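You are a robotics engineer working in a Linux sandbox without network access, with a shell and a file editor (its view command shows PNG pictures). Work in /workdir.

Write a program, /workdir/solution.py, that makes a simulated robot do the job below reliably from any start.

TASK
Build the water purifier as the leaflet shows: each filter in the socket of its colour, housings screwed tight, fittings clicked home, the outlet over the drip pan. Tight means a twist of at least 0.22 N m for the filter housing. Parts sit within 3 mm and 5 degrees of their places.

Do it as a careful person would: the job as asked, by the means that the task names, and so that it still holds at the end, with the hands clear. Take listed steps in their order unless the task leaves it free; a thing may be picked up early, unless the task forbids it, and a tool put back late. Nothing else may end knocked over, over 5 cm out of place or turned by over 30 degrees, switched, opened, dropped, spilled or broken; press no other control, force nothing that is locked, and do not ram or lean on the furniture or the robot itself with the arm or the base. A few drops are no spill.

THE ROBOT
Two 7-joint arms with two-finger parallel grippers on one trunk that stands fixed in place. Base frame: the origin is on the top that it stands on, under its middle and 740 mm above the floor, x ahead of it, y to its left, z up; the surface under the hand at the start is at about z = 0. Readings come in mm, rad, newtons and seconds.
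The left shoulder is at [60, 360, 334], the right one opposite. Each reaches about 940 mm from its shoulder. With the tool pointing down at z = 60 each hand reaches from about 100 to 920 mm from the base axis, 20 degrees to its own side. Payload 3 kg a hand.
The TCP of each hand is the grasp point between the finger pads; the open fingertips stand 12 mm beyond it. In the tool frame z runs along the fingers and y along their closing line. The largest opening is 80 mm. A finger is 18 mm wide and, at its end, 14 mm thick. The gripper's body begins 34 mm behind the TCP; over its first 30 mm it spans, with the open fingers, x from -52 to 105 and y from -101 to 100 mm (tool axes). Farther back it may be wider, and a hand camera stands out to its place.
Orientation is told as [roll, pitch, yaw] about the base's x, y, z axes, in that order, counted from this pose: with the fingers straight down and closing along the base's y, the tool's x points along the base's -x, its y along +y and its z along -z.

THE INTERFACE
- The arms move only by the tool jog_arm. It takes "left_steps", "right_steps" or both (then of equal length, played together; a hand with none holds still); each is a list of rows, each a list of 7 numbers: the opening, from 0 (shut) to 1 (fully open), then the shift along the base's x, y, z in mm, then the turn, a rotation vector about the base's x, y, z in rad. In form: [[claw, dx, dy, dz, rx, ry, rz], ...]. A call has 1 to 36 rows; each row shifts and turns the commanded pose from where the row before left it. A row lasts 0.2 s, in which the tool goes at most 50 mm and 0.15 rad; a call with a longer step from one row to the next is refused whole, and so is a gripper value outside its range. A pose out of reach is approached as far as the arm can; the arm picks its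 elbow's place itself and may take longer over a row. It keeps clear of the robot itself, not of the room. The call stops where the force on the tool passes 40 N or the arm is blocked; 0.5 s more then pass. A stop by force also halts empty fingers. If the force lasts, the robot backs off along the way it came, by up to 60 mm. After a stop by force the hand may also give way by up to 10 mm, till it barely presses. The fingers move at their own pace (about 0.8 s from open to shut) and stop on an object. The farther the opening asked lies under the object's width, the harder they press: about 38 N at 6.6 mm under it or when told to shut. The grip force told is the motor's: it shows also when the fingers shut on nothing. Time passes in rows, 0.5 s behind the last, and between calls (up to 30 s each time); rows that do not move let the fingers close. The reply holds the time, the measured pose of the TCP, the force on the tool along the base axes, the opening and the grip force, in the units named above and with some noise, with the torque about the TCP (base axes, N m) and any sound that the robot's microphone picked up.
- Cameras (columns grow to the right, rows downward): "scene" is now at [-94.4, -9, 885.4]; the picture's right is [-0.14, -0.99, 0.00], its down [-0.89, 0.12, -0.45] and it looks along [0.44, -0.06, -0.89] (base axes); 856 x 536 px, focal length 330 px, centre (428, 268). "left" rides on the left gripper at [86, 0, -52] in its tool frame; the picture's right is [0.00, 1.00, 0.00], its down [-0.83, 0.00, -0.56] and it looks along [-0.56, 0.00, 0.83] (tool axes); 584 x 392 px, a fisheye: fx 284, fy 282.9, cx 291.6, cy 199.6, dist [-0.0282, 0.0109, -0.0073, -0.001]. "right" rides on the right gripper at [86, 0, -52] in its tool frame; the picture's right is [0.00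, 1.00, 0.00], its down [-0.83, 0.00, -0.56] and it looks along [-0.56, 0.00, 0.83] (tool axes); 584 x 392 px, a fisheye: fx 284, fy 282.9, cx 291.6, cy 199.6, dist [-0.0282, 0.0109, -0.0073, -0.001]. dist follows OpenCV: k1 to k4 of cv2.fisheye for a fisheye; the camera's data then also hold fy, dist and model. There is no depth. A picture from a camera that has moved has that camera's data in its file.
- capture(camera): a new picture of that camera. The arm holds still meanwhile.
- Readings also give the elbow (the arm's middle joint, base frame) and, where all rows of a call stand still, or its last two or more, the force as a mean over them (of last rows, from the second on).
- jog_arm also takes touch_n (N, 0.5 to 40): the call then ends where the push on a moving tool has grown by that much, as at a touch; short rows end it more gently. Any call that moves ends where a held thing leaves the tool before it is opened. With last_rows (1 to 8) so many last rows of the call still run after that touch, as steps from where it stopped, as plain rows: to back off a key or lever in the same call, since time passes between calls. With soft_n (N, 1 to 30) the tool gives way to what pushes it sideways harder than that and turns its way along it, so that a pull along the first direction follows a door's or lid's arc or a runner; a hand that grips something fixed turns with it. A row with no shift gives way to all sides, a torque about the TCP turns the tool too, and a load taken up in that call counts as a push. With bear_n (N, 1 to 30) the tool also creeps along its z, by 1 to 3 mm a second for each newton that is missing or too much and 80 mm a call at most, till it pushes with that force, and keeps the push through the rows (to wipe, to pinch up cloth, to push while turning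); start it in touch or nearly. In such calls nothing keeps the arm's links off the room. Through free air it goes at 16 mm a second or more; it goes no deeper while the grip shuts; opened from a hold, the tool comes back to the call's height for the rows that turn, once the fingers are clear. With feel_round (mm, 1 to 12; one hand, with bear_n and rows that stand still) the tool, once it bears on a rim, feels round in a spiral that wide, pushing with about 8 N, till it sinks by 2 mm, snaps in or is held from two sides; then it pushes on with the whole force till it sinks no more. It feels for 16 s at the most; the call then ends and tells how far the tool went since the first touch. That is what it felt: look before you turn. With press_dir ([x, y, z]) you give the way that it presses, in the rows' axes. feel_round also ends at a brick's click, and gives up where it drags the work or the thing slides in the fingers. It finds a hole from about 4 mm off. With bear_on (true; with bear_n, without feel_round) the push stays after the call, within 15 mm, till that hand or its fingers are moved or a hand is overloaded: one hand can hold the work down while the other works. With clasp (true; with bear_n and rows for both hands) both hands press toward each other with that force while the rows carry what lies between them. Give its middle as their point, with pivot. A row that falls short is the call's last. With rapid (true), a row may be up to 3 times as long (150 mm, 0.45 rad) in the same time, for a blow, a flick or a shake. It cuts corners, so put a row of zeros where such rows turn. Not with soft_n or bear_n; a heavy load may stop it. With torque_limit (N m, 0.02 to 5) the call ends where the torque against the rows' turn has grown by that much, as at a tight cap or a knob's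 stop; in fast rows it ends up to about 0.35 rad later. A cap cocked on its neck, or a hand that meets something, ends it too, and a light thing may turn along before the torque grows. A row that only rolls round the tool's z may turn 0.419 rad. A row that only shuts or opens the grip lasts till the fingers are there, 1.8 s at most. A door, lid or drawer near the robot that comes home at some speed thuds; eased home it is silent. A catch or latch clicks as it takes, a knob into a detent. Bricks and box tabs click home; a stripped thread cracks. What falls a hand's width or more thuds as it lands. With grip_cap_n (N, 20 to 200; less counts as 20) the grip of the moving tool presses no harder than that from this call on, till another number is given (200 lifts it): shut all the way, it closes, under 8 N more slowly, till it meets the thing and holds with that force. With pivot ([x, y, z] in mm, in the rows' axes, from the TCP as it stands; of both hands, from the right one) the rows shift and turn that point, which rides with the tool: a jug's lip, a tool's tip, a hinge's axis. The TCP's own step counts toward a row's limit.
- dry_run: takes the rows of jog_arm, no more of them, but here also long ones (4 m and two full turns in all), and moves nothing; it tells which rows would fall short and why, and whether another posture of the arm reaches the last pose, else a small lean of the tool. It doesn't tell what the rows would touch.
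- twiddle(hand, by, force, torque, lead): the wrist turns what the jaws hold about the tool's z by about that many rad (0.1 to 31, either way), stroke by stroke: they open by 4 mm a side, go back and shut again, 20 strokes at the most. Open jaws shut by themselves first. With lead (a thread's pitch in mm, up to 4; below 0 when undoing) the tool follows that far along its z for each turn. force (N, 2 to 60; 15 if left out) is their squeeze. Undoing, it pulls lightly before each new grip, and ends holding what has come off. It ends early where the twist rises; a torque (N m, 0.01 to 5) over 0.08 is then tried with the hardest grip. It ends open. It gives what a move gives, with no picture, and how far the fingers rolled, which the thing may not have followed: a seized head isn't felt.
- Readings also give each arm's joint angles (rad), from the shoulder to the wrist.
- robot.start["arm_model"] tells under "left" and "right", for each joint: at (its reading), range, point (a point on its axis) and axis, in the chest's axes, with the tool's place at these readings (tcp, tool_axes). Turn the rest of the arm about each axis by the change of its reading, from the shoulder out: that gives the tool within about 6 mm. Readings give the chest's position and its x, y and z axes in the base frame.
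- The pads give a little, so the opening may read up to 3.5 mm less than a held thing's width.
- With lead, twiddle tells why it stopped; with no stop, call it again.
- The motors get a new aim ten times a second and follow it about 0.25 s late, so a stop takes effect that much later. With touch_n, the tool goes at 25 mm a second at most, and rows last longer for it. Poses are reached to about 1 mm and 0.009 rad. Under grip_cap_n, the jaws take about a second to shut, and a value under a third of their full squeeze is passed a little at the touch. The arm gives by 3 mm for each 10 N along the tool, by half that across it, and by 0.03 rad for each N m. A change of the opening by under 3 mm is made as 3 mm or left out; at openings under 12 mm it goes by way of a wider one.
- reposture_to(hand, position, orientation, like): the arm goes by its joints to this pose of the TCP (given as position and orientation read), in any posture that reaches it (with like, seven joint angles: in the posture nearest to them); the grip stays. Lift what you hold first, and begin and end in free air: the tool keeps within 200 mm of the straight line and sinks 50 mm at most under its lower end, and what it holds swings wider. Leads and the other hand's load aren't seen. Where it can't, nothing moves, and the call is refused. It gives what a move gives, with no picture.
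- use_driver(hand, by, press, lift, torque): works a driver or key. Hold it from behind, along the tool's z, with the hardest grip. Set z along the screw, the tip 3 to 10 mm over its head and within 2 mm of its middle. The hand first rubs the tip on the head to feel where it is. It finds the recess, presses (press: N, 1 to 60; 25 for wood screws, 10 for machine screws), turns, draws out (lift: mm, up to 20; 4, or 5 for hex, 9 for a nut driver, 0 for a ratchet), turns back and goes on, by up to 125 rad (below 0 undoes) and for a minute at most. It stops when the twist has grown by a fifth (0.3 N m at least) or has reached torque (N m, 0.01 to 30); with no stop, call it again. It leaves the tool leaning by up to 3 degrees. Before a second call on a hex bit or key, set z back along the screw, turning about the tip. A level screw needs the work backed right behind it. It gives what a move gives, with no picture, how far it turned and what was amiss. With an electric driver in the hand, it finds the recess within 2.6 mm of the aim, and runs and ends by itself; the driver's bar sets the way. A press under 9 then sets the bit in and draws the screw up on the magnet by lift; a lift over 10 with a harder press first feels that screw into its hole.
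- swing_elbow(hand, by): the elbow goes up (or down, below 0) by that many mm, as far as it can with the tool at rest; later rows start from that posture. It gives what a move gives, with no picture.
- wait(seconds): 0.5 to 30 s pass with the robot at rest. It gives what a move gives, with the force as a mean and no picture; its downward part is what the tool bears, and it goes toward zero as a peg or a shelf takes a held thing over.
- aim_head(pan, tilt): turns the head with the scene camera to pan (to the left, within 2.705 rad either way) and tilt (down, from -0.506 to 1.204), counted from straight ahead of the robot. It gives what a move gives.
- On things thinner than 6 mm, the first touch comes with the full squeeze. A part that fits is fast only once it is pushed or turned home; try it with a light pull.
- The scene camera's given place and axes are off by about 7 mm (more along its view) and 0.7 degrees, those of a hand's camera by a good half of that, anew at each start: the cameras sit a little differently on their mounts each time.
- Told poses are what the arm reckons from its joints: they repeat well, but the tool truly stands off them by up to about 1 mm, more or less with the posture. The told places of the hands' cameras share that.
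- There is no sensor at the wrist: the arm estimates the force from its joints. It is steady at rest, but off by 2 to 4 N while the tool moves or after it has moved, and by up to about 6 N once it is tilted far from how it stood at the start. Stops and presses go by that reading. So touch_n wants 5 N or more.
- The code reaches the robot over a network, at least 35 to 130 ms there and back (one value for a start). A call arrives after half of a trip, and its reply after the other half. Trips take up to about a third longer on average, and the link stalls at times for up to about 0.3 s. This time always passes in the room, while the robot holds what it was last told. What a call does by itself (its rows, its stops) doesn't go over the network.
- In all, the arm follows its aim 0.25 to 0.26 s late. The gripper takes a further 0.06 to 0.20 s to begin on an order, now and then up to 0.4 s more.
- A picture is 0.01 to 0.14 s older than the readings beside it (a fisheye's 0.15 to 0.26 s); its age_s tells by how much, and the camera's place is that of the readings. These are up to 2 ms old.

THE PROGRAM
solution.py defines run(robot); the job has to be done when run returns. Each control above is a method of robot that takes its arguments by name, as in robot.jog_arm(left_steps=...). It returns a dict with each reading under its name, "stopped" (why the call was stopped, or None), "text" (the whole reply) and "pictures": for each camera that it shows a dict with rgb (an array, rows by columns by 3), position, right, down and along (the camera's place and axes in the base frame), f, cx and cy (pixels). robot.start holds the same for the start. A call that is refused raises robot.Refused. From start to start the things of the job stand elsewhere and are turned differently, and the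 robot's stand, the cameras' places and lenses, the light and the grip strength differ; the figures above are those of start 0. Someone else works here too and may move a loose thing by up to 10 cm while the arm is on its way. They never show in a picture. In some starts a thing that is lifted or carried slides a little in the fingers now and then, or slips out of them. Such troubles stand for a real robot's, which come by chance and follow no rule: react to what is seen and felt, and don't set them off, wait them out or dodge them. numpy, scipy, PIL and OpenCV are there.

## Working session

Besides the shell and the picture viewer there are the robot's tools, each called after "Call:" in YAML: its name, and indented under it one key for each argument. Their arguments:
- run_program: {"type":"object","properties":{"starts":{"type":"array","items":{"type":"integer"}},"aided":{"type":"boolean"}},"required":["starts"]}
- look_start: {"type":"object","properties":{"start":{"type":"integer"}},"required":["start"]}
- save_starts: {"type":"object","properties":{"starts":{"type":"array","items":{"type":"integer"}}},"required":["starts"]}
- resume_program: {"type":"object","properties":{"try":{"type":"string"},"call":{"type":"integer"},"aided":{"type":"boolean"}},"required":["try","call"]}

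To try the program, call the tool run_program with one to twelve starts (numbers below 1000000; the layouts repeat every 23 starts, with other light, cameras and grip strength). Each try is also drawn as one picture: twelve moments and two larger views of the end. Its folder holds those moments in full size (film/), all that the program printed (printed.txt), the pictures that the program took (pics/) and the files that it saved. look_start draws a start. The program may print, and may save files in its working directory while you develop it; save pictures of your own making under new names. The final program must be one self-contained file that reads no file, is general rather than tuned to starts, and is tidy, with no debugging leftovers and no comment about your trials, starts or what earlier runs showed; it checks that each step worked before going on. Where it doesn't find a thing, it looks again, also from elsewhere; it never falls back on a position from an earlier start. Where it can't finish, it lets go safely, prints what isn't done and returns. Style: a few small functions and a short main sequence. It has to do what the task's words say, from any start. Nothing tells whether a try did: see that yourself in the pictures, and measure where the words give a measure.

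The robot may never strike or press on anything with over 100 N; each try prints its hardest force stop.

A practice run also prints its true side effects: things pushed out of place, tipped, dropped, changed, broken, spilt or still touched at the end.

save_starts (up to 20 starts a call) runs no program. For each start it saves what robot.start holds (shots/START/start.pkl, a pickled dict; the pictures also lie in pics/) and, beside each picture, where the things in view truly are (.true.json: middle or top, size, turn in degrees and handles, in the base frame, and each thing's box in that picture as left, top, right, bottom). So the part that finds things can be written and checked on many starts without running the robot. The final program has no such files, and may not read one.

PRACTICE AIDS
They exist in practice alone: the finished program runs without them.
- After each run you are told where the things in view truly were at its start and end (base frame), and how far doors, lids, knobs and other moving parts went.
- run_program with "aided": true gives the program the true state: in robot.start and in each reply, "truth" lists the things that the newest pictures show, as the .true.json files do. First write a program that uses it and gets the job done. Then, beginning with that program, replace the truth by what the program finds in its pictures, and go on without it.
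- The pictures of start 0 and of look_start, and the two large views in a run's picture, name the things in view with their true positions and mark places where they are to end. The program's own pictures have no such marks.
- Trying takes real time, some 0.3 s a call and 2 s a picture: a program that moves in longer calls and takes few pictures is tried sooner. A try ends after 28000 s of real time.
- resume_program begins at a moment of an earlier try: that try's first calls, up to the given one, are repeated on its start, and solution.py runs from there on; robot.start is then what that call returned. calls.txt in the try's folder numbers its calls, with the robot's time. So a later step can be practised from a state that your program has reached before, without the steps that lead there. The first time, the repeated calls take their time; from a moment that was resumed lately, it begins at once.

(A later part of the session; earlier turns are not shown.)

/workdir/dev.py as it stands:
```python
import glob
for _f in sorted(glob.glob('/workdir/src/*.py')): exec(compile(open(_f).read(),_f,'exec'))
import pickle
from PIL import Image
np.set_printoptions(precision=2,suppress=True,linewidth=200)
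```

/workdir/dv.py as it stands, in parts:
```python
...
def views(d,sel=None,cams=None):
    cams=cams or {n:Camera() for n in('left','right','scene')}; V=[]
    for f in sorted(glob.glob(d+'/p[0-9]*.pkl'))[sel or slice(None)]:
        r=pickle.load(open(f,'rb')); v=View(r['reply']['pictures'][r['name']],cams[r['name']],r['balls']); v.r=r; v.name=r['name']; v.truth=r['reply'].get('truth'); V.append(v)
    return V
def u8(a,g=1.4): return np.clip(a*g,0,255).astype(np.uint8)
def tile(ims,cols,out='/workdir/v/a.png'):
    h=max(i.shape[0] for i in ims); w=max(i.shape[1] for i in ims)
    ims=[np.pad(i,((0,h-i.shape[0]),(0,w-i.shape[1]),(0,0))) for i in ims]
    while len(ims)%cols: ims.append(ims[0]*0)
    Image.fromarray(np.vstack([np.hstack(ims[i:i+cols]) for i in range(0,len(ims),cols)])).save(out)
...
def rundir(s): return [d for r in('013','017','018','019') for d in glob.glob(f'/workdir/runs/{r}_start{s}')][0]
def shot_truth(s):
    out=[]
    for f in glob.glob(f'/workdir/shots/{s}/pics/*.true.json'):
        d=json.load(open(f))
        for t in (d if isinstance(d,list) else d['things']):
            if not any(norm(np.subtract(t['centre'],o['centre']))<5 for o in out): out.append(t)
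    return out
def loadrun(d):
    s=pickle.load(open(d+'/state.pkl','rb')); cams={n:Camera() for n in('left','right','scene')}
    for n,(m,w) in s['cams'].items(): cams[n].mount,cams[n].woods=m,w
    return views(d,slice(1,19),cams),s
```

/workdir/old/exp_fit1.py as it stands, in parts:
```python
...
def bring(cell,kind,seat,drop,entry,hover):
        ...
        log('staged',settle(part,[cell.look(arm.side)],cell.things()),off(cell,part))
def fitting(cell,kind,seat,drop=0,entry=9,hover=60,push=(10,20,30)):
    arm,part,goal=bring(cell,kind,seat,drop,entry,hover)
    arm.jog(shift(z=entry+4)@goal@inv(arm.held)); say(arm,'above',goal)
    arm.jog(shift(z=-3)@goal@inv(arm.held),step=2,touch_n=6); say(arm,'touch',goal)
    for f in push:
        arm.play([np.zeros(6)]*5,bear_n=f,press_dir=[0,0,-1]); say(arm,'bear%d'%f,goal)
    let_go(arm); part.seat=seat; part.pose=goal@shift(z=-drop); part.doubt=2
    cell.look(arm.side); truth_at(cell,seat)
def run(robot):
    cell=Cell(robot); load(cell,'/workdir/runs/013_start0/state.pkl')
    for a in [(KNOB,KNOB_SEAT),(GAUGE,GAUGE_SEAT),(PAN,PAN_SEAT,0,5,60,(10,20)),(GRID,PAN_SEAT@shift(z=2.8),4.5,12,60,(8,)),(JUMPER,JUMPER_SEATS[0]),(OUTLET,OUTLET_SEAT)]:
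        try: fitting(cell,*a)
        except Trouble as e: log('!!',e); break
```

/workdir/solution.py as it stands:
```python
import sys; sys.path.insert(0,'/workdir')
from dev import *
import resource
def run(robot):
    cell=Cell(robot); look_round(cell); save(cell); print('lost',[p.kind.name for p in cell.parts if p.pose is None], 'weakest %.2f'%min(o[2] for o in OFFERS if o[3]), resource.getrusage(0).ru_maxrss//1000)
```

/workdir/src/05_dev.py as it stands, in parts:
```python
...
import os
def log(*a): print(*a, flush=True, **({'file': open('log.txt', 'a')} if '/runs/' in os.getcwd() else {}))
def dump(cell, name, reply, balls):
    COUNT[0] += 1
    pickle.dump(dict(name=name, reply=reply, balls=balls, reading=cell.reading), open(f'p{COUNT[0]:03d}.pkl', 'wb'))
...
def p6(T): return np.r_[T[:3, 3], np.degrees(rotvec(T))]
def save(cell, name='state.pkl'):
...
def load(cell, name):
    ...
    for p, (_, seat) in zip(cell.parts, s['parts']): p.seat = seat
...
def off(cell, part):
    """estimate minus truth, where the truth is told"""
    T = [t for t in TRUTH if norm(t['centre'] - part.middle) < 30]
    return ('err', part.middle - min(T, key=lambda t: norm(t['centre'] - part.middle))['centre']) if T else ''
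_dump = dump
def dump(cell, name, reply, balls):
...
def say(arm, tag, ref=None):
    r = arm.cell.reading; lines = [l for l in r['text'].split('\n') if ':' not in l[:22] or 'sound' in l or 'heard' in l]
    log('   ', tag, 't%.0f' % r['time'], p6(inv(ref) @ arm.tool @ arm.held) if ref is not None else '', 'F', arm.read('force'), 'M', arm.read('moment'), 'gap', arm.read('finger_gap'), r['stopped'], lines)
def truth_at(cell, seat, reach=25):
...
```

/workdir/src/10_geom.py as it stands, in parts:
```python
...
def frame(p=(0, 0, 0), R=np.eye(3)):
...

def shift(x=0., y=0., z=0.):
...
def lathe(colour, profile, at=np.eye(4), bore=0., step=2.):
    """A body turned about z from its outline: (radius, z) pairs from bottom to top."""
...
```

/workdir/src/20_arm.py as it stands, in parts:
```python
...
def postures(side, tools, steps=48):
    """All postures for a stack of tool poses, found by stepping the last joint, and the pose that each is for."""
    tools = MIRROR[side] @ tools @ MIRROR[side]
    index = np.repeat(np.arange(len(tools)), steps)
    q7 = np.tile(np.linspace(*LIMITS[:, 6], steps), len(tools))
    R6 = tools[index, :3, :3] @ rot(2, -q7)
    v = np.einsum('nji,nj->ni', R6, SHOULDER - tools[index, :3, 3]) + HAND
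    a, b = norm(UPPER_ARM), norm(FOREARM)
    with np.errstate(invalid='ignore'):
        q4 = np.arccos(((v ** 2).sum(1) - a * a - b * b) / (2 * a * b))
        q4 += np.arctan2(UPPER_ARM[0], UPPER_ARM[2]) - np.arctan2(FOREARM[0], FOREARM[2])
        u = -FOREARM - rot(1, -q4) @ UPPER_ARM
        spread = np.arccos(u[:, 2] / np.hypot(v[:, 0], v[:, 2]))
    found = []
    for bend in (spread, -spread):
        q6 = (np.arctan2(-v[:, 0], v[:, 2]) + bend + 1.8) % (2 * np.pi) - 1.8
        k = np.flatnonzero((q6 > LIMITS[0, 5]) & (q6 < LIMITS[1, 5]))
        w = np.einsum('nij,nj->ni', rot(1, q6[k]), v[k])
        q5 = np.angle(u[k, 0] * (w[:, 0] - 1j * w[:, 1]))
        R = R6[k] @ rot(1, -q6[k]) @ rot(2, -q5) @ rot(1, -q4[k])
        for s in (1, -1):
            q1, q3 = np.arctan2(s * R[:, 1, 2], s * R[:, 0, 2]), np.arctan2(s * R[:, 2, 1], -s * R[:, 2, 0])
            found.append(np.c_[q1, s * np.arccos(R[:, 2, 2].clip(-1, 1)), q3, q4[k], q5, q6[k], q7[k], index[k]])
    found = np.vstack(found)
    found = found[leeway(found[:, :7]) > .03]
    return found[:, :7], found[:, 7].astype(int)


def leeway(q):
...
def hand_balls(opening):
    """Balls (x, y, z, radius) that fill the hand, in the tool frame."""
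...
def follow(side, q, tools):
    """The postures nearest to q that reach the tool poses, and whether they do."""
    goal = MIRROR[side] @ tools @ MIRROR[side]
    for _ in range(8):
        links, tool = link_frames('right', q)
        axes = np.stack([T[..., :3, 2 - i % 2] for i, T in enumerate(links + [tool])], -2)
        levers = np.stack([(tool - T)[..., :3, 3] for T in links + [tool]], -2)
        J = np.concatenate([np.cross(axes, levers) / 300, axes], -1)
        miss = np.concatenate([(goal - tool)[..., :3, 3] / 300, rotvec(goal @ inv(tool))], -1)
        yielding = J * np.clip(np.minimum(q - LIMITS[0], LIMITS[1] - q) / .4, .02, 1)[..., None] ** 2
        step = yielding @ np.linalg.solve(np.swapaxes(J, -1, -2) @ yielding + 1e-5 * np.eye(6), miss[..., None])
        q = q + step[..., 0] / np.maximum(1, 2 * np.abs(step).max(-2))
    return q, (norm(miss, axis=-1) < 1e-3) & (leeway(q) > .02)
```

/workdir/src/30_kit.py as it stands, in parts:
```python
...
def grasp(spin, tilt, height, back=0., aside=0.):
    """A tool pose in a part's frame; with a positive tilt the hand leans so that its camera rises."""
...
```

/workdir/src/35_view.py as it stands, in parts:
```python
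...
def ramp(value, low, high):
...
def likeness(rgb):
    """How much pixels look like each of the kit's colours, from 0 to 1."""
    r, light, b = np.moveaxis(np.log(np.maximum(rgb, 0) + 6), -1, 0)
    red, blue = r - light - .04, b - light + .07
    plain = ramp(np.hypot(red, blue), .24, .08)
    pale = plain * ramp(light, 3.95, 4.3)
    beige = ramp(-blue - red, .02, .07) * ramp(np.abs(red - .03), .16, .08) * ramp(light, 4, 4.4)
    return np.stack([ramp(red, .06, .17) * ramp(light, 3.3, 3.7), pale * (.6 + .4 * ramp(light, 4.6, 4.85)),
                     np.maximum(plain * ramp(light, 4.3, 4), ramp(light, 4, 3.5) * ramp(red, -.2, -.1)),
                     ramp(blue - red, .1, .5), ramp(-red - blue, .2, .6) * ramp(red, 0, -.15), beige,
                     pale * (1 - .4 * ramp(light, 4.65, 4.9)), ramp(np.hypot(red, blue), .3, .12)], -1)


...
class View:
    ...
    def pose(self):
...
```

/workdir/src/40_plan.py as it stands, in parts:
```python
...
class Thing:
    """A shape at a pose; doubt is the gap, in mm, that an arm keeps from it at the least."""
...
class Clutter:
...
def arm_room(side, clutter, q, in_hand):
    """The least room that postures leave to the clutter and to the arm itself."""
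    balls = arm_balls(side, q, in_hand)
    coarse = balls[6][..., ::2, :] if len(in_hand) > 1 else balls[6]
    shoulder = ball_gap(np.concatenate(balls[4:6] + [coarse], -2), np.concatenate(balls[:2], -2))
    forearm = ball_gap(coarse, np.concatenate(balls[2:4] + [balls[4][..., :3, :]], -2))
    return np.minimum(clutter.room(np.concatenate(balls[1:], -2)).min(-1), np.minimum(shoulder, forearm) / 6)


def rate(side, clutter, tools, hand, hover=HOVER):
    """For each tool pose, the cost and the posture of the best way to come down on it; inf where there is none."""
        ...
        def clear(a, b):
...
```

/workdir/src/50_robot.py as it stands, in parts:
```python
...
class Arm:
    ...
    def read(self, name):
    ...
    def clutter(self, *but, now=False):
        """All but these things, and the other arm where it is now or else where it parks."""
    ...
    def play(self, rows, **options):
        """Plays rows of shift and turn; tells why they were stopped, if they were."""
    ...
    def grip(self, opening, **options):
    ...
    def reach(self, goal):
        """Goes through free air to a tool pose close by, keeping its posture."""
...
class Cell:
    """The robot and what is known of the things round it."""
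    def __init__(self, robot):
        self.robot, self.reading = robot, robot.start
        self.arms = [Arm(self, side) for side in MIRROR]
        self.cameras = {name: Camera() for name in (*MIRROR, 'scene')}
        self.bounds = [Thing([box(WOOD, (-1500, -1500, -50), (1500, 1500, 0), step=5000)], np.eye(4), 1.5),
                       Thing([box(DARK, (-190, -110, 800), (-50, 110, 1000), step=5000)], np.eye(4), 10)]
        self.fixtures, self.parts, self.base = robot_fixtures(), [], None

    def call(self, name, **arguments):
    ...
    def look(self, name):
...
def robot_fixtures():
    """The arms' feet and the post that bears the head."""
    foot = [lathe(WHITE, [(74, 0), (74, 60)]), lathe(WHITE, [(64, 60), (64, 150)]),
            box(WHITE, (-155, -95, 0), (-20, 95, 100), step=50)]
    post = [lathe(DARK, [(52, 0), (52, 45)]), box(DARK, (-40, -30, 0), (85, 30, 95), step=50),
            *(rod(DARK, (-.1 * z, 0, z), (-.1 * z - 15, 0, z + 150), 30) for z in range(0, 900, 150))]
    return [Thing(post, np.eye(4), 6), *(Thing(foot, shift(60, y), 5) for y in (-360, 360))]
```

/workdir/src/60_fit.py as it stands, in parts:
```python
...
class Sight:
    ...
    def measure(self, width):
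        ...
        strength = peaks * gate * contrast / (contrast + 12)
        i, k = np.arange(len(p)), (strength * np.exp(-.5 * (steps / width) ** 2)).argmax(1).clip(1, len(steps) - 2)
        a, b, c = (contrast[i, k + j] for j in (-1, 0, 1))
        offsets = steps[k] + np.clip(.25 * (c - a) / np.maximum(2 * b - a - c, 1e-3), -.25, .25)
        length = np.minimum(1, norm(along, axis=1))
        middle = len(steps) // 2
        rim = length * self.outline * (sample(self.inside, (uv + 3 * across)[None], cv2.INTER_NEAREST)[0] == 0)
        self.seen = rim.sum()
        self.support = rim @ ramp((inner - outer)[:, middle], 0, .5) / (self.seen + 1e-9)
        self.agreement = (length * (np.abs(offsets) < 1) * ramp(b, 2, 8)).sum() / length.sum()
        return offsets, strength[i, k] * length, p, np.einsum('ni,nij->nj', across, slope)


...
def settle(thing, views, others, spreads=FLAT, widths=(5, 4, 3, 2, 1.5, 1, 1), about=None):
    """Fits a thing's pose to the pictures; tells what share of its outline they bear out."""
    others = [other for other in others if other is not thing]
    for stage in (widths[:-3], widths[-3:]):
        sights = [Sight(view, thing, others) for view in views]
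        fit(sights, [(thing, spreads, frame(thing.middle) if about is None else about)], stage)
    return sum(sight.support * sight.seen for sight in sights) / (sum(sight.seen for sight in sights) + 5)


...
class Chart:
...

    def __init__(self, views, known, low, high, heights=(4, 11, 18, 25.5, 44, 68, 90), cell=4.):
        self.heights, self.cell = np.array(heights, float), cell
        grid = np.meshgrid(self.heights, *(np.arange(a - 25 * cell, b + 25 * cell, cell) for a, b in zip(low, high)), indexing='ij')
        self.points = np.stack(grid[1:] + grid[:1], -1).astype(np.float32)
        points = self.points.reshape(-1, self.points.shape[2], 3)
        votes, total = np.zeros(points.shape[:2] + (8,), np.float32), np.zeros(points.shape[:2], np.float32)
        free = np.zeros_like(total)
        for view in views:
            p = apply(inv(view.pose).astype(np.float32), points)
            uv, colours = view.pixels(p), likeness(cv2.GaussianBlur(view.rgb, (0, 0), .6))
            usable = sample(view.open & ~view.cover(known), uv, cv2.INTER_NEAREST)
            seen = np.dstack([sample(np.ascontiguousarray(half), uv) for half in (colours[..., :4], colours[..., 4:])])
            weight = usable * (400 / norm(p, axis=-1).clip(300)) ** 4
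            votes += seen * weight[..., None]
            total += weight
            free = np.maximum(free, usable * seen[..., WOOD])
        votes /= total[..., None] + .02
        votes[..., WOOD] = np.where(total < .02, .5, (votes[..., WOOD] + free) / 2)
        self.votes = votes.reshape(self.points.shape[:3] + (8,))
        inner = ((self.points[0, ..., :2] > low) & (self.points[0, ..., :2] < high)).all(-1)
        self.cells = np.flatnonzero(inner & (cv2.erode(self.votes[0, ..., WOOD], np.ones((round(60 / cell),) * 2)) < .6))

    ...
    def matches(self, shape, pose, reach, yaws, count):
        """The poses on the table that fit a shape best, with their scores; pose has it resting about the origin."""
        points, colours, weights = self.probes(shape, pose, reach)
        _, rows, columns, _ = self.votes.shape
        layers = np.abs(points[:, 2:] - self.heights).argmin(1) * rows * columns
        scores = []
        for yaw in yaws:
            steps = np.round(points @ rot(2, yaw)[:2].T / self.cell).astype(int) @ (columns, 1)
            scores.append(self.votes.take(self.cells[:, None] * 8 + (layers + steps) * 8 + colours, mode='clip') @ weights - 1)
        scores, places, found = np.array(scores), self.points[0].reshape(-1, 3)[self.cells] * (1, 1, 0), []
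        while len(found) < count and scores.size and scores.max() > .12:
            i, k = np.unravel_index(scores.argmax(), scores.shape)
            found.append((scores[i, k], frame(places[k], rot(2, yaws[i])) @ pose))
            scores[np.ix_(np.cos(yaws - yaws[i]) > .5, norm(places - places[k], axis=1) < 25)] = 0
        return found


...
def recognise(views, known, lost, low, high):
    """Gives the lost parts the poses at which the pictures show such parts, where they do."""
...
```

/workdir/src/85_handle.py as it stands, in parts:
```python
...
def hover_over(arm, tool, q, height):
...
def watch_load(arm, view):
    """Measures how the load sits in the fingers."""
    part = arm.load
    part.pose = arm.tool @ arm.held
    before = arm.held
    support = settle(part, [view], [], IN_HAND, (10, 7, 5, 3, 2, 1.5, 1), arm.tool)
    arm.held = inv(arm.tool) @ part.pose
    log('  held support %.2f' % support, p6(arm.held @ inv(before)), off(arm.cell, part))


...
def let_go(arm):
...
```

View /workdir/v/a.png

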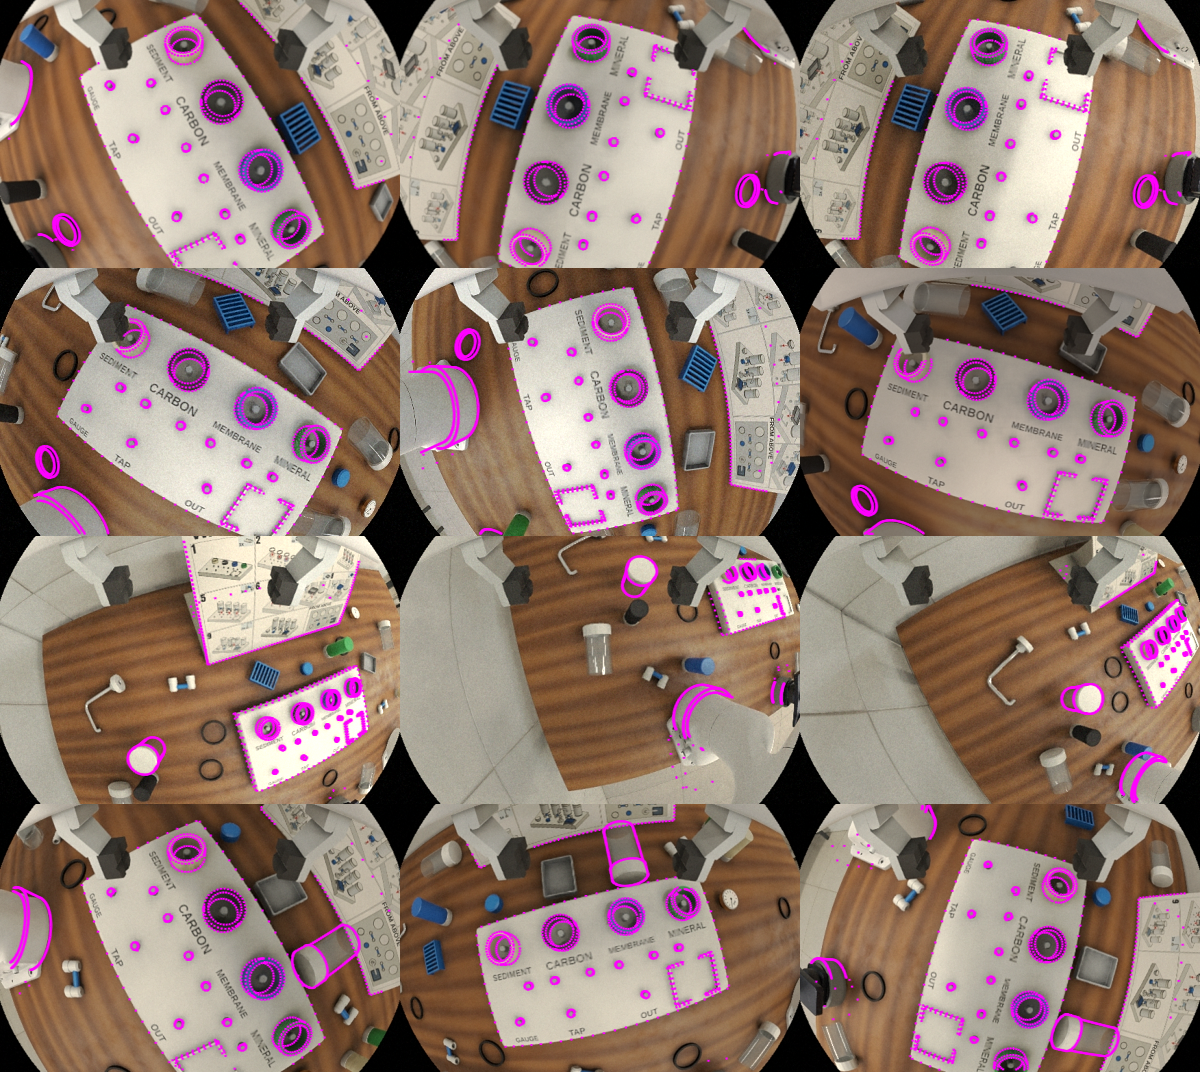

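```bash
cd /workdir && python - <<'EOF'
p='src/60_fit.py'; s=open(p).read()
s=s.replace("""        self.support = rim @ ramp((inner - outer)[:, middle], 0, .5) / (self.seen + 1e-9)
""","""        sharp = (np.abs(offsets) < 1) * ramp(b, 4, 12) * inner[:, middle]
        self.support = rim @ np.maximum(ramp((inner - outer)[:, middle], 0, .5), .7 * sharp) / (self.seen + 1e-9)
""")
s=s.replace("heights=(4, 11, 18, 25.5, 44, 68, 90)","heights=(4, 11, 18, 25.5, 44, 68, 94)")
s=s.replace("cv2.erode(self.votes[0, ..., WOOD], np.ones((round(60 / cell),) * 2)) < .6)","cv2.erode(bare, np.ones((round(60 / cell),) * 2)) < .6)")
s=s.replace("        self.cells = np.flatnonzero","        bare = np.minimum(self.votes[0, ..., WOOD], 1.1 - self.votes[-1, ..., WHITE])\n        self.cells = np.flatnonzero")
s=s.replace("scores.max() > .12","scores.max() > .1")
s=s.replace("""    return sum(sight.support * sight.seen for sight in sights) / (sum(sight.seen for sight in sights) + 5)""","""    seen = np.array([sight.seen for sight in sights])
    return seen @ [.75 * sight.support + .25 * sight.agreement for sight in sights] / (seen.sum() + 5)""")
open(p,'w').write(s)
p='src/35_view.py'; s=open(p).read()
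s=s.replace("pale * (1 - .4 * ramp(light, 4.65, 4.9)), ramp","np.maximum(pale * (1 - .4 * ramp(light, 4.65, 4.9)), .5 * ramp(np.hypot(red, blue), .42, .3) * ramp(light, 3.7, 4)),\n                     ramp")
open(p,'w').write(s)
p='src/50_robot.py'; s=open(p).read()
s=s.replace("box(DARK, (-40, -30, 0), (85, 30, 95), step=50)","box(DARK, (-40, -30, 45), (85, 30, 95), step=50)")
open(p,'w').write(s)
EOF
cat > t17.py <<'EOF'
from dv import *
import sys,time
for st in map(int,sys.argv[1:]):
    d=rundir(st); V,s=loadrun(d); m=s['middle']; T=shot_truth(st)
    known=robot_fixtures()+[Thing(BASE,s['base'],2),Thing(LEAFLET,s['leaflet'],6)]
    parts=[Thing(k.shape,None,4,k) for k in KIT]; OFFERS.clear(); t0=time.time()
    recognise(V,known,parts,m[:2]-TABLE/2+20,m[:2]+TABLE/2-20); P=[p for p in parts if p.pose is not None]
    err=[min(norm(p.middle-t['centre']) for p in P) for t in T if 'base' not in t['name'] and 'outlet' not in t['name']]
    taken=[o for o in OFFERS if o[3]]; w=min(taken,key=lambda o:o[2]); w2=min(taken,key=lambda o:o[1])
    false=[o for o in OFFERS if not o[3] and not any(norm(o[0].middle-p.middle)<30 and p.kind is o[0].kind for p in P)]
    f=max(false,key=lambda o:o[2],default=None)
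    flip=[min([t[1]+t[2] for t in taken if t[0].kind is HOUSING and norm(t[0].middle-o[0].middle)<30]+[9])-o[1]-o[2] for o in OFFERS if not o[3] and o[0].kind is HOUSING]
    print(st,'%.0fs'%(time.time()-t0),len(P),'err %.1f'%max(err),'| weakest',w[0].kind.name,'%.2f'%w[2],'| low score',w2[0].kind.name,'%.2f'%w2[1],'| false',f and (f[0].kind.name,round(float(f[1]),2),round(float(f[2]),2)),'| flip %.2f'%min(flip+[9]),flush=True)
    if len(P)==19: s['parts']=[(p.pose,None) for p in parts]; pickle.dump(s,open(d+'/state.pkl','wb'))
EOF
export OMP_NUM_THREADS=1 OPENBLAS_NUM_THREADS=1; (python t17.py 9 22 10 19 0 1 2 3 4 5 6 7 > tmp/a.txt &  python t17.py 8 11 12 13 14 15 16 17 18 20 21 > tmp/b.txt; wait); cat tmp/a.txt tmp/b.txt
```

```text
9 24s 20 err 2.9 | weakest housing 0.73 | low score mineral filter 0.35 | false ('outlet', 0.6, 0.6) | flip 0.23
22 22s 20 err 3.1 | weakest housing 0.74 | low score mineral filter 0.35 | false ('outlet', 0.54, 0.6) | flip 0.26
10 26s 20 err 4.2 | weakest drip grid 0.64 | low score mineral filter 0.36 | false ('housing', 0.52, 0.46) | flip 0.19
19 24s 20 err 2.1 | weakest housing 0.68 | low score mineral filter 0.38 | false ('housing', 0.5, 0.32) | flip 0.19
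0 25s 20 err 2.5 | weakest membrane filter 0.75 | low score membrane filter 0.28 | false ('membrane filter', 0.18, 0.23) | flip 9.00
1 23s 20 err 2.4 | weakest mineral filter 0.77 | low score mineral filter 0.36 | false ('housing', 0.53, 0.41) | flip 0.37
2 23s 20 err 2.0 | weakest housing 0.75 | low score mineral filter 0.28 | false None | flip 0.26
3 23s 20 err 2.1 | weakest housing 0.75 | low score membrane filter 0.35 | false ('housing', 0.53, 0.3) | flip 0.39
4 27s 20 err 2.2 | weakest carbon filter 0.80 | low score carbon filter 0.36 | false None | flip 0.36
5 21s 20 err 2.7 | weakest outlet 0.75 | low score membrane filter 0.32 | false ('housing', 0.46, 0.3) | flip 0.24
6 22s 20 err 1.6 | weakest sediment filter 0.79 | low score mineral filter 0.36 | false None | flip 0.33
7 20s 20 err 2.1 | weakest mineral filter 0.80 | low score mineral filter 0.32 | false None | flip 9.00
8 24s 20 err 2.6 | weakest housing 0.71 | low score mineral filter 0.37 | false ('outlet', 0.69, 0.22) | flip 0.20
11 21s 20 err 2.5 | weakest mineral filter 0.80 | low score membrane filter 0.38 | false None | flip 0.33
12 22s 20 err 2.1 | weakest sediment filter 0.70 | low score mineral filter 0.35 | false ('sediment filter', 0.23, 0.23) | flip 0.27
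13 22s 20 err 1.8 | weakest carbon filter 0.79 | low score carbon filter 0.36 | false ('housing', 0.46, 0.42) | flip 0.32
14 22s 20 err 2.6 | weakest sediment filter 0.78 | low score mineral filter 0.35 | false ('sediment filter', 0.32, 0.32) | flip 0.31
15 26s 20 err 3.0 | weakest housing 0.72 | low score gasket 0.36 | false ('housing', 0.52, 0.42) | flip 0.20
16 23s 20 err 5.3 | weakest housing 0.73 | low score mineral filter 0.35 | false ('mineral filter', 0.2, 0.29) | flip 0.12
17 22s 20 err 2.0 | weakest housing 0.82 | low score mineral filter 0.33 | false None | flip 9.00
18 22s 20 err 2.6 | weakest carbon filter 0.73 | low score carbon filter 0.21 | false ('carbon filter', 0.23, 0.32) | flip 0.33
20 24s 20 err 1.5 | weakest membrane filter 0.78 | low score membrane filter 0.30 | false ('membrane filter', 0.23, 0.27) | flip 9.00
21 24s 20 err 1.9 | weakest housing 0.81 | low score mineral filter 0.37 | false ('outlet', 0.76, 0.27) | flip 9.00
```

```bash
cd /workdir && sed -i 's/len(P)==19/len(P)==20/' t17.py && (export OMP_NUM_THREADS=1 OPENBLAS_NUM_THREADS=1; nohup python t17.py 0 4 17 9 22 10 19 > tmp/a.txt 2>&1 &) ; python - <<'EOF'
p='src/50_robot.py'; s=open(p).read()
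s=s.replace("""np.eye(4), 10)]
        self.fixtures""","""np.eye(4), 10),
                       *(Thing([lathe(WHITE, [(103, 0), (103, 200)])], shift(60, y), 2) for y in (-360, 360))]
        self.fixtures""")
open(p,'w').write(s)
p='src/40_plan.py'; s=open(p).read()
s=s.replace("np.minimum(shoulder, forearm) / 6)","np.minimum(shoulder - 25, forearm) / 6)")
open(p,'w').write(s)
p='src/20_arm.py'; s=open(p).read()
s=s.replace("leeway(found[:, :7]) > .03]","leeway(found[:, :7]) > .08]").replace("(leeway(q) > .02)","(leeway(q) > .05)")
open(p,'w').write(s)
p='src/85_handle.py'; s=open(p).read()
s=s.replace("""    arm.held = inv(arm.tool) @ part.pose
    log('  held support %.2f' % support, p6(arm.held @ inv(before)), off(arm.cell, part))""","""    change = inv(arm.tool) @ part.pose @ inv(before)
    log('  held support %.2f' % support, p6(change), 'fit', off(arm.cell, part), end=' ')
    part.pose = arm.tool @ arm.held
    log('pick', off(arm.cell, part))""")
open(p,'w').write(s)
p='src/05_dev.py'; s=open(p).read()
s=s.replace("def log(*a): print(*a, flush=True,","def log(*a, **k): print(*a, **k, flush=True,")
s=s.replace("if ':' not in l[:22] or 'sound' in l or 'heard' in l]","if not l.startswith(('left', 'right', 'time', 'chest', 'head ', 'stopped'))]")
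s=s.replace("return ('err', part.middle - min(T, key=lambda t: norm(t['centre'] - part.middle))['centre']) if T else ''","return 'err ' + str((part.middle - min(T, key=lambda t: norm(t['centre'] - part.middle))['centre']).round(1)) if T else ''")
open(p,'w').write(s)
EOF
cp old/exp_fit1.py solution.py && python - <<'EOF'
s=open('/workdir/solution.py').read()
s=s.replace("runs/013_start0/state.pkl","runs/017_start2/state.pkl").replace("[(KNOB,KNOB_SEAT),","[").replace("except Trouble as e: log('!!',e); break","except Trouble as e:\n            log('!!',e)\n            if any(a.load for a in cell.arms): break")
s=s.replace("push=(10,20,30)","push=(10,15,20,25,30)")
open('/workdir/solution.py','w').write(s)
EOF
tail -3 runs/017_start2/calls.txt
```

```text
66 77.7 s reposture_to
67 78.8 s wait
68 78.8 s capture
```

Call:
resume_program:
  try: "017_start2"
  call: 70
  aided: true

```text
refused: call: 1 to 68 in that try
```

```bash
cd /workdir && cut -c1-210 runs/020_start2/log.txt
```

```text
cut: runs/020_start2/log.txt: No such file or directory
```

Call:
resume_program:
  try: "017_start2"
  call: 67
  aided: true

```text
start 2: the program ran to its end; ended at 262 s after 130 calls; force stops 0; side effects: none; picture: runs/020_start2/film.png
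truly, at the start (base frame, mm): purifier base middle [323.0, -71.0, 31.0], turned -91.0 degrees; gasket middle [341.0, 480.0, 4.0], turned -148.0 degrees; sediment filter middle [421.0, -536.0, 48.0], turned 79.0 degrees; gasket middle [490.0, -56.0, 4.0], turned 24.0 degrees; carbon filter middle [237.0, 344.0, 48.0], turned 117.0 degrees; gasket middle [290.0, 191.0, 4.0], turned 37.0 degrees; membrane filter middle [296.0, 292.0, 48.0], turned 82.0 degrees; gasket middle [495.0, -445.0, 4.0], turned -44.0 degrees; mineral filter middle [397.0, -302.0, 48.0], turned 103.0 degrees; drip pan middle [479.0, -220.0, 9.0], turned -87.0 degrees; drip grid middle [495.0, 133.0, 10.0], turned -20.0 degrees; filter housing middle [165.0, 189.0, 29.0], turned -6.0 degrees; filter housing middle [246.0, -383.0, 29.0], turned 110.0 degrees; filter housing middle [477.0, 289.0, 29.0], turned 132.0 degrees; filter housing middle [249.0, -514.0, 29.0], turned -157.0 degrees; pressure gauge middle [338.0, -393.0, 13.0], turned -54.0 degrees
truly, at the end (base frame, mm): purifier base middle [323.0, -71.0, 31.0], turned -91.0 degrees; gasket middle [341.0, 480.0, 4.0], turned -148.0 degrees; sediment filter middle [421.0, -536.0, 48.0], turned 79.0 degrees; gasket middle [490.0, -56.0, 4.0], turned 24.0 degrees; carbon filter middle [237.0, 344.0, 48.0], turned 117.0 degrees; gasket middle [290.0, 191.0, 4.0], turned 37.0 degrees; membrane filter middle [296.0, 292.0, 48.0], turned 82.0 degrees; gasket middle [495.0, -445.0, 4.0], turned -44.0 degrees; mineral filter middle [397.0, -302.0, 48.0], turned 103.0 degrees; drip pan middle [260.0, -196.0, 49.0], turned -91.0 degrees; drip grid middle [261.0, -195.0, 54.0], turned 89.0 degrees; filter housing middle [165.0, 189.0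, 29.0], turned -6.0 degrees; filter housing middle [246.0, -383.0, 29.0], turned 110.0 degrees; filter housing middle [477.0, 289.0, 29.0], turned 132.0 degrees; filter housing middle [249.0, -514.0, 29.0], turned -157.0 degrees; pressure gauge middle [267.0, 69.0, 53.0], turned -145.0 degrees
```

```bash
cd /workdir && cut -c1-210 runs/020_start2/log.txt
```

```text
  plan gauge direct 1.0 best 1.0
  tilt 20 True
  take gauge left support 0.89 [ 0.01  0.22 -0.02] err [-0.   0.3 -0.1]
  gap 38.7 29.0 [ 0.03  0.26 -0.44 -0.1   0.11  0.29]
  held support 0.31 [-0.23  0.1   0.08  0.    1.17  0.04] fit err [-0.8 -0.7 -0.1] pick err [-0.9 -0.8  0. ]
  base support 0.51 [-0.16 -0.37  0.11]
    above t106 [-0.12 -0.73 12.99  0.02 -0.07 -0.02] F [-0.1 -0.1  0.2] M [-0.11 -0.06  0.05] gap 38.7 None []
    touch t108 [ 0.36 -0.08  8.69  0.02 -0.07 -0.02] F [-0.5 -0.1  0.2] M [-0.07 -0.14  0.1 ] gap 38.7 stopped in row 4 (left hand): the force on the tool changed by as much as was asked; the commanded pose now
    bear10 t109 [ 0.19 -0.29  1.69  0.01 -0.19 -0.02] F [-2.5  1.9  9. ] M [ 0.09 -0.32  0.12] gap 38.7 None []
    bear15 t111 [-0.56 -0.3   0.49  0.02 -0.07 -0.02] F [-5.7  4.8 12.8] M [ 0.07 -0.37  0.15] gap 38.7 None ['heard: snap']
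    bear20 t112 [-0.61 -0.3   0.49  0.02  0.04 -0.02] F [-8.2  4.1 18.4] M [ 0.16 -0.29  0.16] gap 38.7 None []
    bear25 t114 [-0.61 -0.3   0.49  0.02  0.04 -0.02] F [-9.6  5.8 25. ] M [ 0.16 -0.28  0.16] gap 38.7 None []
    bear30 t115 [ 0.17 -0.32 -1.11  0.12  0.04  0.06] F [-7.5  6.9 28. ] M [ 0.2  -0.24  0.14] gap 38.7 None []
    truth pressure gauge [ 0.08 -1.03 13.18] yaw -145.0 tilt 0 [40.0, 66.0]
  plan drip pan direct 0.7 best 0.7
  tilt 15 True
  take drip pan left support 0.87 [ 0.85  0.5  -0.13] err [ 0.2 -0.2 -0.3]
  gap 70.2 28.3 [-0.6   0.15  0.72  0.01  0.11  0.01]
  held support 0.48 [-0.24 -0.05 -0.06  0.   -2.44  0.6 ] fit err [ 1.   0.  -0.1] pick err [ 0.3  0.1 -0.1]
  base support 0.57 [0.55 0.38 0.04]
    above t137 [-0.11 -0.21  9.4   0.09  0.27  0.29] F [-0.4  1.4  0.2] M [-0.04 -0.07  0.12] gap 70.2 None []
    touch t139 [ 0.44 -0.2   0.1   0.09 -0.17 -0.17] F [0.3 0.4 0.8] M [-0.02 -0.1   0.05] gap 70.2 stopped in row 7 (left hand): the force on the tool changed by as much as was asked; the commanded pose now li
    bear10 t141 [ 0.7  -0.02 -0.1   0.04 -0.06 -0.14] F [-2.7  3.6 12.3] M [ 0.47 -0.29  0.19] gap 70.2 None []
    bear20 t143 [ 0.82  0.12 -0.4  -0.14  0.16  0.03] F [-2.5  9.5 20.7] M [-0.31  0.05  0.21] gap 70.2 None []
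    truth drip pan [ 0.14 -0.1   9.01] yaw -91.0 tilt 0 [40.0, 58.0]
  plan drip grid direct 0.8 best 0.8
  tilt 15 True
  take drip grid left support 0.87 [-0.78  0.53 -0.04] err [-0.6  0.6 -0. ]
  gap 60.9 29.9 [-0.15  0.1  -0.58 -0.14 -0.11 -0.11]
  held support 0.91 [-1.55  0.34  0.03  0.   -0.88 -0.18] fit err [ 1.   0.1 -0.8] pick err [-0.8 -0.2 -0.3]
  base support 0.66 [0.59 0.27 0.12]
    above t166 [-0.23 -0.33 16.05  0.1  -0.08  0.27] F [ 1.4 -0.2  0.3] M [-0.05  0.04  0.08] gap 60.9 None []
    touch t168 [-0.27 -0.34 -3.05  0.1  -0.02 -0.26] F [ 0.  -1.2  0.6] M [ 0.14 -0.17  0.15] gap 60.9 None []
    bear8 t170 [-0.07 -0.23 -3.25  0.1  -0.02 -0.26] F [-1.7  2.7  7.7] M [ 0.15 -0.16  0.16] gap 60.9 None []
    truth drip pan [ 0.14 -0.1   6.21] yaw -91.0 tilt 0 [40.0, 58.0]
    truth drip grid [-0.87  0.89 11.21] yaw 89.0 tilt 0 [44.0, 64.0]
  plan jumper direct 6.7 best 6.7
  tilt 60 True
refused 1 it found no way there; nothing moved [ 0.5  -0.23  0.08  2.03  0.1   1.07  0.5 ] [ 0.  -0.9  0.   2.1  0.   1.3  0. ]
  take jumper right support 0.85 [ 1.49 -0.24 -0.1 ] 
  gap 57.0 28.4 [-0.42  0.64 -0.01  0.12 -0.08  0.1 ]
  held support 0.54 [-2.51 -0.25  0.92  0.04  2.96 -0.04] fit  pick 
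  base support 0.71 [ 0.48 -0.11  0.31]
    above t205 [ 0.96  0.55 13.08  0.02 -0.3  -0.  ] F [-0.6  0.1  1.4] M [-0.26 -0.31  0.05] gap 57.0 None []
    touch t207 [ 0.14 -0.12  2.36  0.14 -0.27 -0.11] F [-1.1 -0.9  2.9] M [-0.24 -0.35  0.08] gap 57.0 stopped in row 8 (right hand): the force on the tool changed by as much as was asked; the commanded pose no
    bear10 t208 [ 0.07 -0.07  2.28  0.02 -0.3   0.06] F [-2.1 -2.5  9.7] M [-0.24 -0.29  0.08] gap 57.0 None []
    bear15 t210 [-0.03 -0.15  2.21 -0.21 -0.3   0.06] F [-3.  -3.9 16.4] M [-0.27 -0.23  0.08] gap 57.0 None []
    bear20 t211 [-0.03 -0.2   2.12 -0.32 -0.3   0.06] F [-3.6 -4.7 19.8] M [-0.27 -0.2   0.07] gap 57.0 None []
    bear25 t213 [ 0.51 -0.44  1.1  -0.21 -0.16 -0.02] F [-5.  -5.5 27.2] M [-0.46 -0.3  -0.07] gap 56.7 None ['heard: snap']
    bear30 t214 [ 0.53 -0.49  1.12 -0.32 -0.15  0.1 ] F [-5.1 -5.6 27.1] M [-0.44 -0.25 -0.06] gap 56.7 None []
  plan outlet direct 3.2 best 3.2
  tilt 70 True
refused 1 it found no way there; nothing moved [ 0.13 -0.12  0.22  1.99  0.21  1.4   0.26] [ 0.  -0.9  0.   2.1  0.   1.3  0. ]
  take outlet left support 0.69 [-1.81 -6.31  0.03] 
  gap 8.4 29.0 [ 0.04  0.07  0.4   0.1  -0.09  0.39]
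  held support 0.69 [-0.82 -0.06 -3.91 -0.04 -4.79  0.99] fit  pick 
  base support 0.39 [-1.75  0.26  0.1 ]
    above t246 [-0.01  0.13 12.6  -0.3  -0.14  0.2 ] F [-0.4  0.8  1.1] M [ 0.02 -0.35  0.31] gap 8.4 None []
    touch t249 [-0.92 -0.11 -3.07  0.17  0.4   0.12] F [-0.5  0.3  1.3] M [ 0.08 -0.5   0.22] gap 8.4 None []
    bear10 t250 [-0.25 -0.21 -5.3   0.34  0.48  0.08] F [-1.3  1.4 11.5] M [ 0.16 -0.37  0.1 ] gap 8.4 None []
    bear15 t252 [-0.21 -0.4  -5.38  0.23  0.4   0.12] F [-1.1  0.3 14. ] M [ 0.16 -0.31  0.1 ] gap 8.4 None []
    bear20 t253 [-0.12 -1.38 -6.54 -0.    0.4   0.01] F [-2.1  1.1 18.1] M [ 0.2  -0.22  0.04] gap 8.4 None ['heard: snap']
    bear25 t255 [-0.02 -1.46 -6.52 -0.12  0.38 -0.17] F [-3.6  2.4 24.2] M [ 0.2  -0.23  0.03] gap 8.4 None []
    bear30 t256 [ 0.11 -1.56 -6.62 -0.17  0.34 -0.35] F [-4.5  7.1 28.3] M [ 0.21 -0.12  0.06] gap 8.4 None []
```

```bash
cd /workdir && cat >> dv.py <<'EOF'
def sheet(d,sel,cols=3,size=(438,294),out='/workdir/v/a.png'):
    V=[v for i,v in enumerate(views(d),1) if i in sel]
    tile([cv2.resize(u8(v.rgb,1.25)[::-1,::-1] if v.name!='scene' else u8(v.rgb,1.25),size,interpolation=cv2.INTER_AREA) for v in V],cols,out)
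EOF
python -c "
from dv import *
sheet('runs/020_start2',[2,3,5,9,10,11,12,13,14,15],cols=3)"; python - <<'EOF'
import pickle
print(pickle.load(open('/workdir/runs/020_start2/p015.pkl','rb'))['reply']['truth'][-3:])
EOF
```

```text
[{'name': 'filter housing', 'centre': [477.0, 289.0, 29.0], 'size': [58.0, 58.0, 101.0], 'yaw': 132.0, 'tilt': 89, 'foot_top_z': [-1.0, 58.0]}, {'name': 'filter housing', 'centre': [249.0, -514.0, 29.0], 'size': [58.0, 58.0, 101.0], 'yaw': -157.0, 'tilt': 89, 'foot_top_z': [-1.0, 58.0]}, {'name': 'pressure gauge', 'centre': [267.0, 69.0, 53.0], 'size': [40.0, 40.0, 26.0], 'yaw': -145.0, 'tilt': 0, 'foot_top_z': [40.0, 66.0]}]
```

View /workdir/v/a.png

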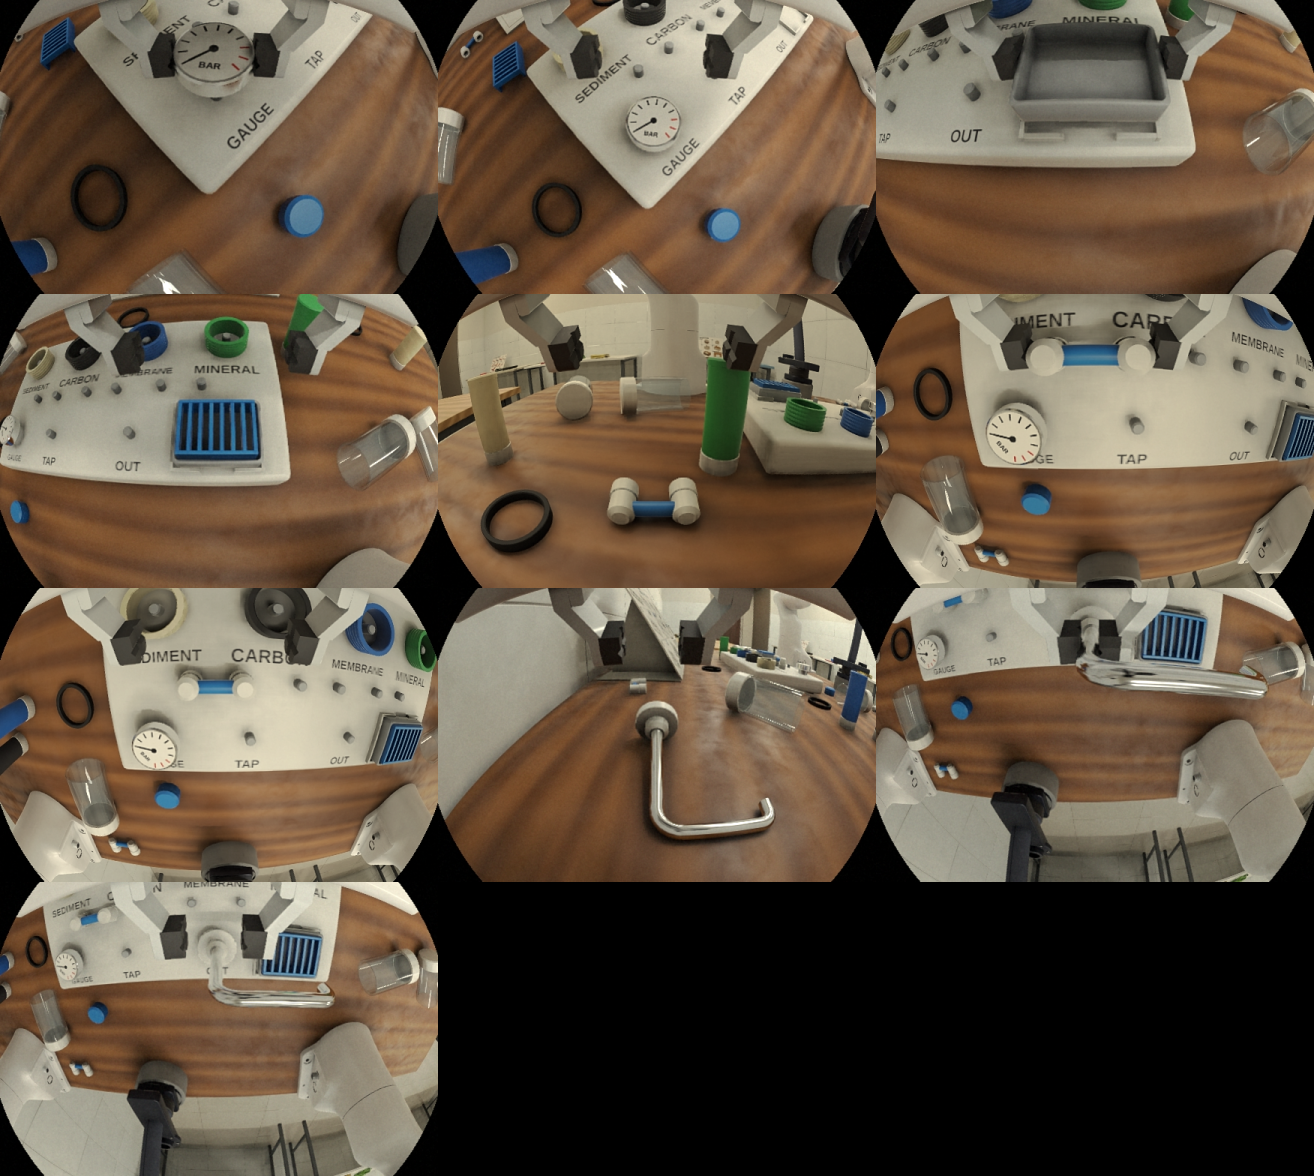

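```bash
cd /workdir
python - <<'EOF'
s=open('/workdir/solution.py').read()
s=s[:s.index('def run(robot)')]+'''
def gasket(cell,seat):
    arm,part,goal=bring(cell,GASKET,seat,20.5,4,60)
    arm.jog(shift(z=6)@goal@inv(arm.held)); say(arm,'above',goal)
    arm.jog(shift(z=-5)@goal@inv(arm.held),step=2,touch_n=5); say(arm,'touch',goal)
    let_go(arm); part.seat=seat; part.pose=goal@shift(z=-20.5); part.doubt=2
    cell.look(arm.side); truth_at(cell,seat)
def run(robot):
    cell=Cell(robot); load(cell,'/workdir/runs/017_start2/state.pkl'); k=1; seat=SEATS[k]
    gasket(cell,seat)
    fitting(cell,FILTERS[k],seat,0,22,70,(10,20))
    arm,part,goal=bring(cell,HOUSING,seat@shift(z=8),0,90,120)
    arm.jog(shift(z=20)@goal@inv(arm.held),step=5,touch_n=6); say(arm,'over',goal)
    arm.jog(shift(z=-3)@goal@inv(arm.held),step=2,touch_n=6); say(arm,'touch',goal)
    arm.play([np.zeros(6)]*5,bear_n=10,press_dir=[0,0,-1]); say(arm,'bear',goal)
    let_go(arm); part.seat=seat; cell.look(arm.side); truth_at(cell,seat)
    top=frame(goal[:3,3]*(1,1,0)+(0,0,part.pose[2,3]))
    tools=top@ALL_ROUND@grasp(0,0,92); costs,q=rate(arm.side,arm.clutter(part),tools,hand_balls(68),50); i=np.argmin(costs+.5*(q[:,6]+.8)**2); log(costs.round(1),q[i])
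    arm.grip(68); hover_over(arm,tools[i],q[i],50); arm.reach(shift(z=25)@tools[i]); arm.jog(tools[i],touch_n=8)
    save(cell); pickle.dump((goal,tools[i],arm.side),open('h.pkl','wb')); cell.call('wait',seconds=.5); log('resume here',cell.reading['time'])
    for stroke in range(8):
        arm.grip(0); arm.held=inv(arm.tool)@top if stroke==0 else arm.held
        for n in range(4):
            st=arm.play([[0,0,0,0,0,-.1]]*6+[np.zeros(6)]*2,bear_n=8,torque_limit=.15); say(arm,'turn',goal)
            if st: break
        if st: break
        arm.grip(68); arm.play([[0,0,0,0,0,.4]]*6)
    arm.grip(68); arm.jog(shift(z=60)@arm.tool); cell.look(arm.side); truth_at(cell,seat)
'''
open('/workdir/solution.py','w').write(s)
EOF
```

```text
(no output)
```

Call:
resume_program:
  try: "017_start2"
  call: 67
  aided: true

```text
start 2: the program ran to its end; ended at 234 s after 102 calls; force stops 0; side effects: none; picture: runs/021_start2/film.png
truly, at the start (base frame, mm): purifier base middle [323.0, -71.0, 31.0], turned -91.0 degrees; gasket middle [341.0, 480.0, 4.0], turned -148.0 degrees; sediment filter middle [421.0, -536.0, 48.0], turned 79.0 degrees; gasket middle [490.0, -56.0, 4.0], turned 24.0 degrees; carbon filter middle [237.0, 344.0, 48.0], turned 117.0 degrees; gasket middle [290.0, 191.0, 4.0], turned 37.0 degrees; membrane filter middle [296.0, 292.0, 48.0], turned 82.0 degrees; gasket middle [495.0, -445.0, 4.0], turned -44.0 degrees; mineral filter middle [397.0, -302.0, 48.0], turned 103.0 degrees; drip pan middle [479.0, -220.0, 9.0], turned -87.0 degrees; drip grid middle [495.0, 133.0, 10.0], turned -20.0 degrees; filter housing middle [165.0, 189.0, 29.0], turned -6.0 degrees; filter housing middle [246.0, -383.0, 29.0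], turned 110.0 degrees; filter housing middle [477.0, 289.0, 29.0], turned 132.0 degrees; filter housing middle [249.0, -514.0, 29.0], turned -157.0 degrees; pressure gauge middle [338.0, -393.0, 13.0], turned -54.0 degrees
truly, at the end (base frame, mm): purifier base middle [322.0, -71.0, 31.0], turned -91.0 degrees; gasket middle [341.0, 480.0, 4.0], turned -148.0 degrees; sediment filter middle [421.0, -536.0, 48.0], turned 79.0 degrees; gasket middle [375.0, -27.0, 44.0], turned 25.0 degrees; carbon filter middle [375.0, -27.0, 88.0], turned 136.0 degrees; gasket middle [290.0, 191.0, 4.0], turned 37.0 degrees; membrane filter middle [296.0, 292.0, 48.0], turned 82.0 degrees; gasket middle [495.0, -445.0, 4.0], turned -44.0 degrees; mineral filter middle [397.0, -302.0, 48.0], turned 103.0 degrees; drip pan middle [479.0, -220.0, 9.0], turned -87.0 degrees; drip grid middle [495.0, 133.0, 10.0], turned -20.0 degrees; filter housing middle [165.0, 189.0, 29.0], turned -6.0 degrees; filter housing middle [246.0, -383.0, 29.0], turned 110.0 degrees; filter housing middle [375.0, -27.0, 105.0], turned -19.0 degrees; filter housing middle [249.0, -514.0, 29.0], turned -157.0 degrees; pressure gauge middle [338.0, -393.0, 13.0], turned -54.0 degrees
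```

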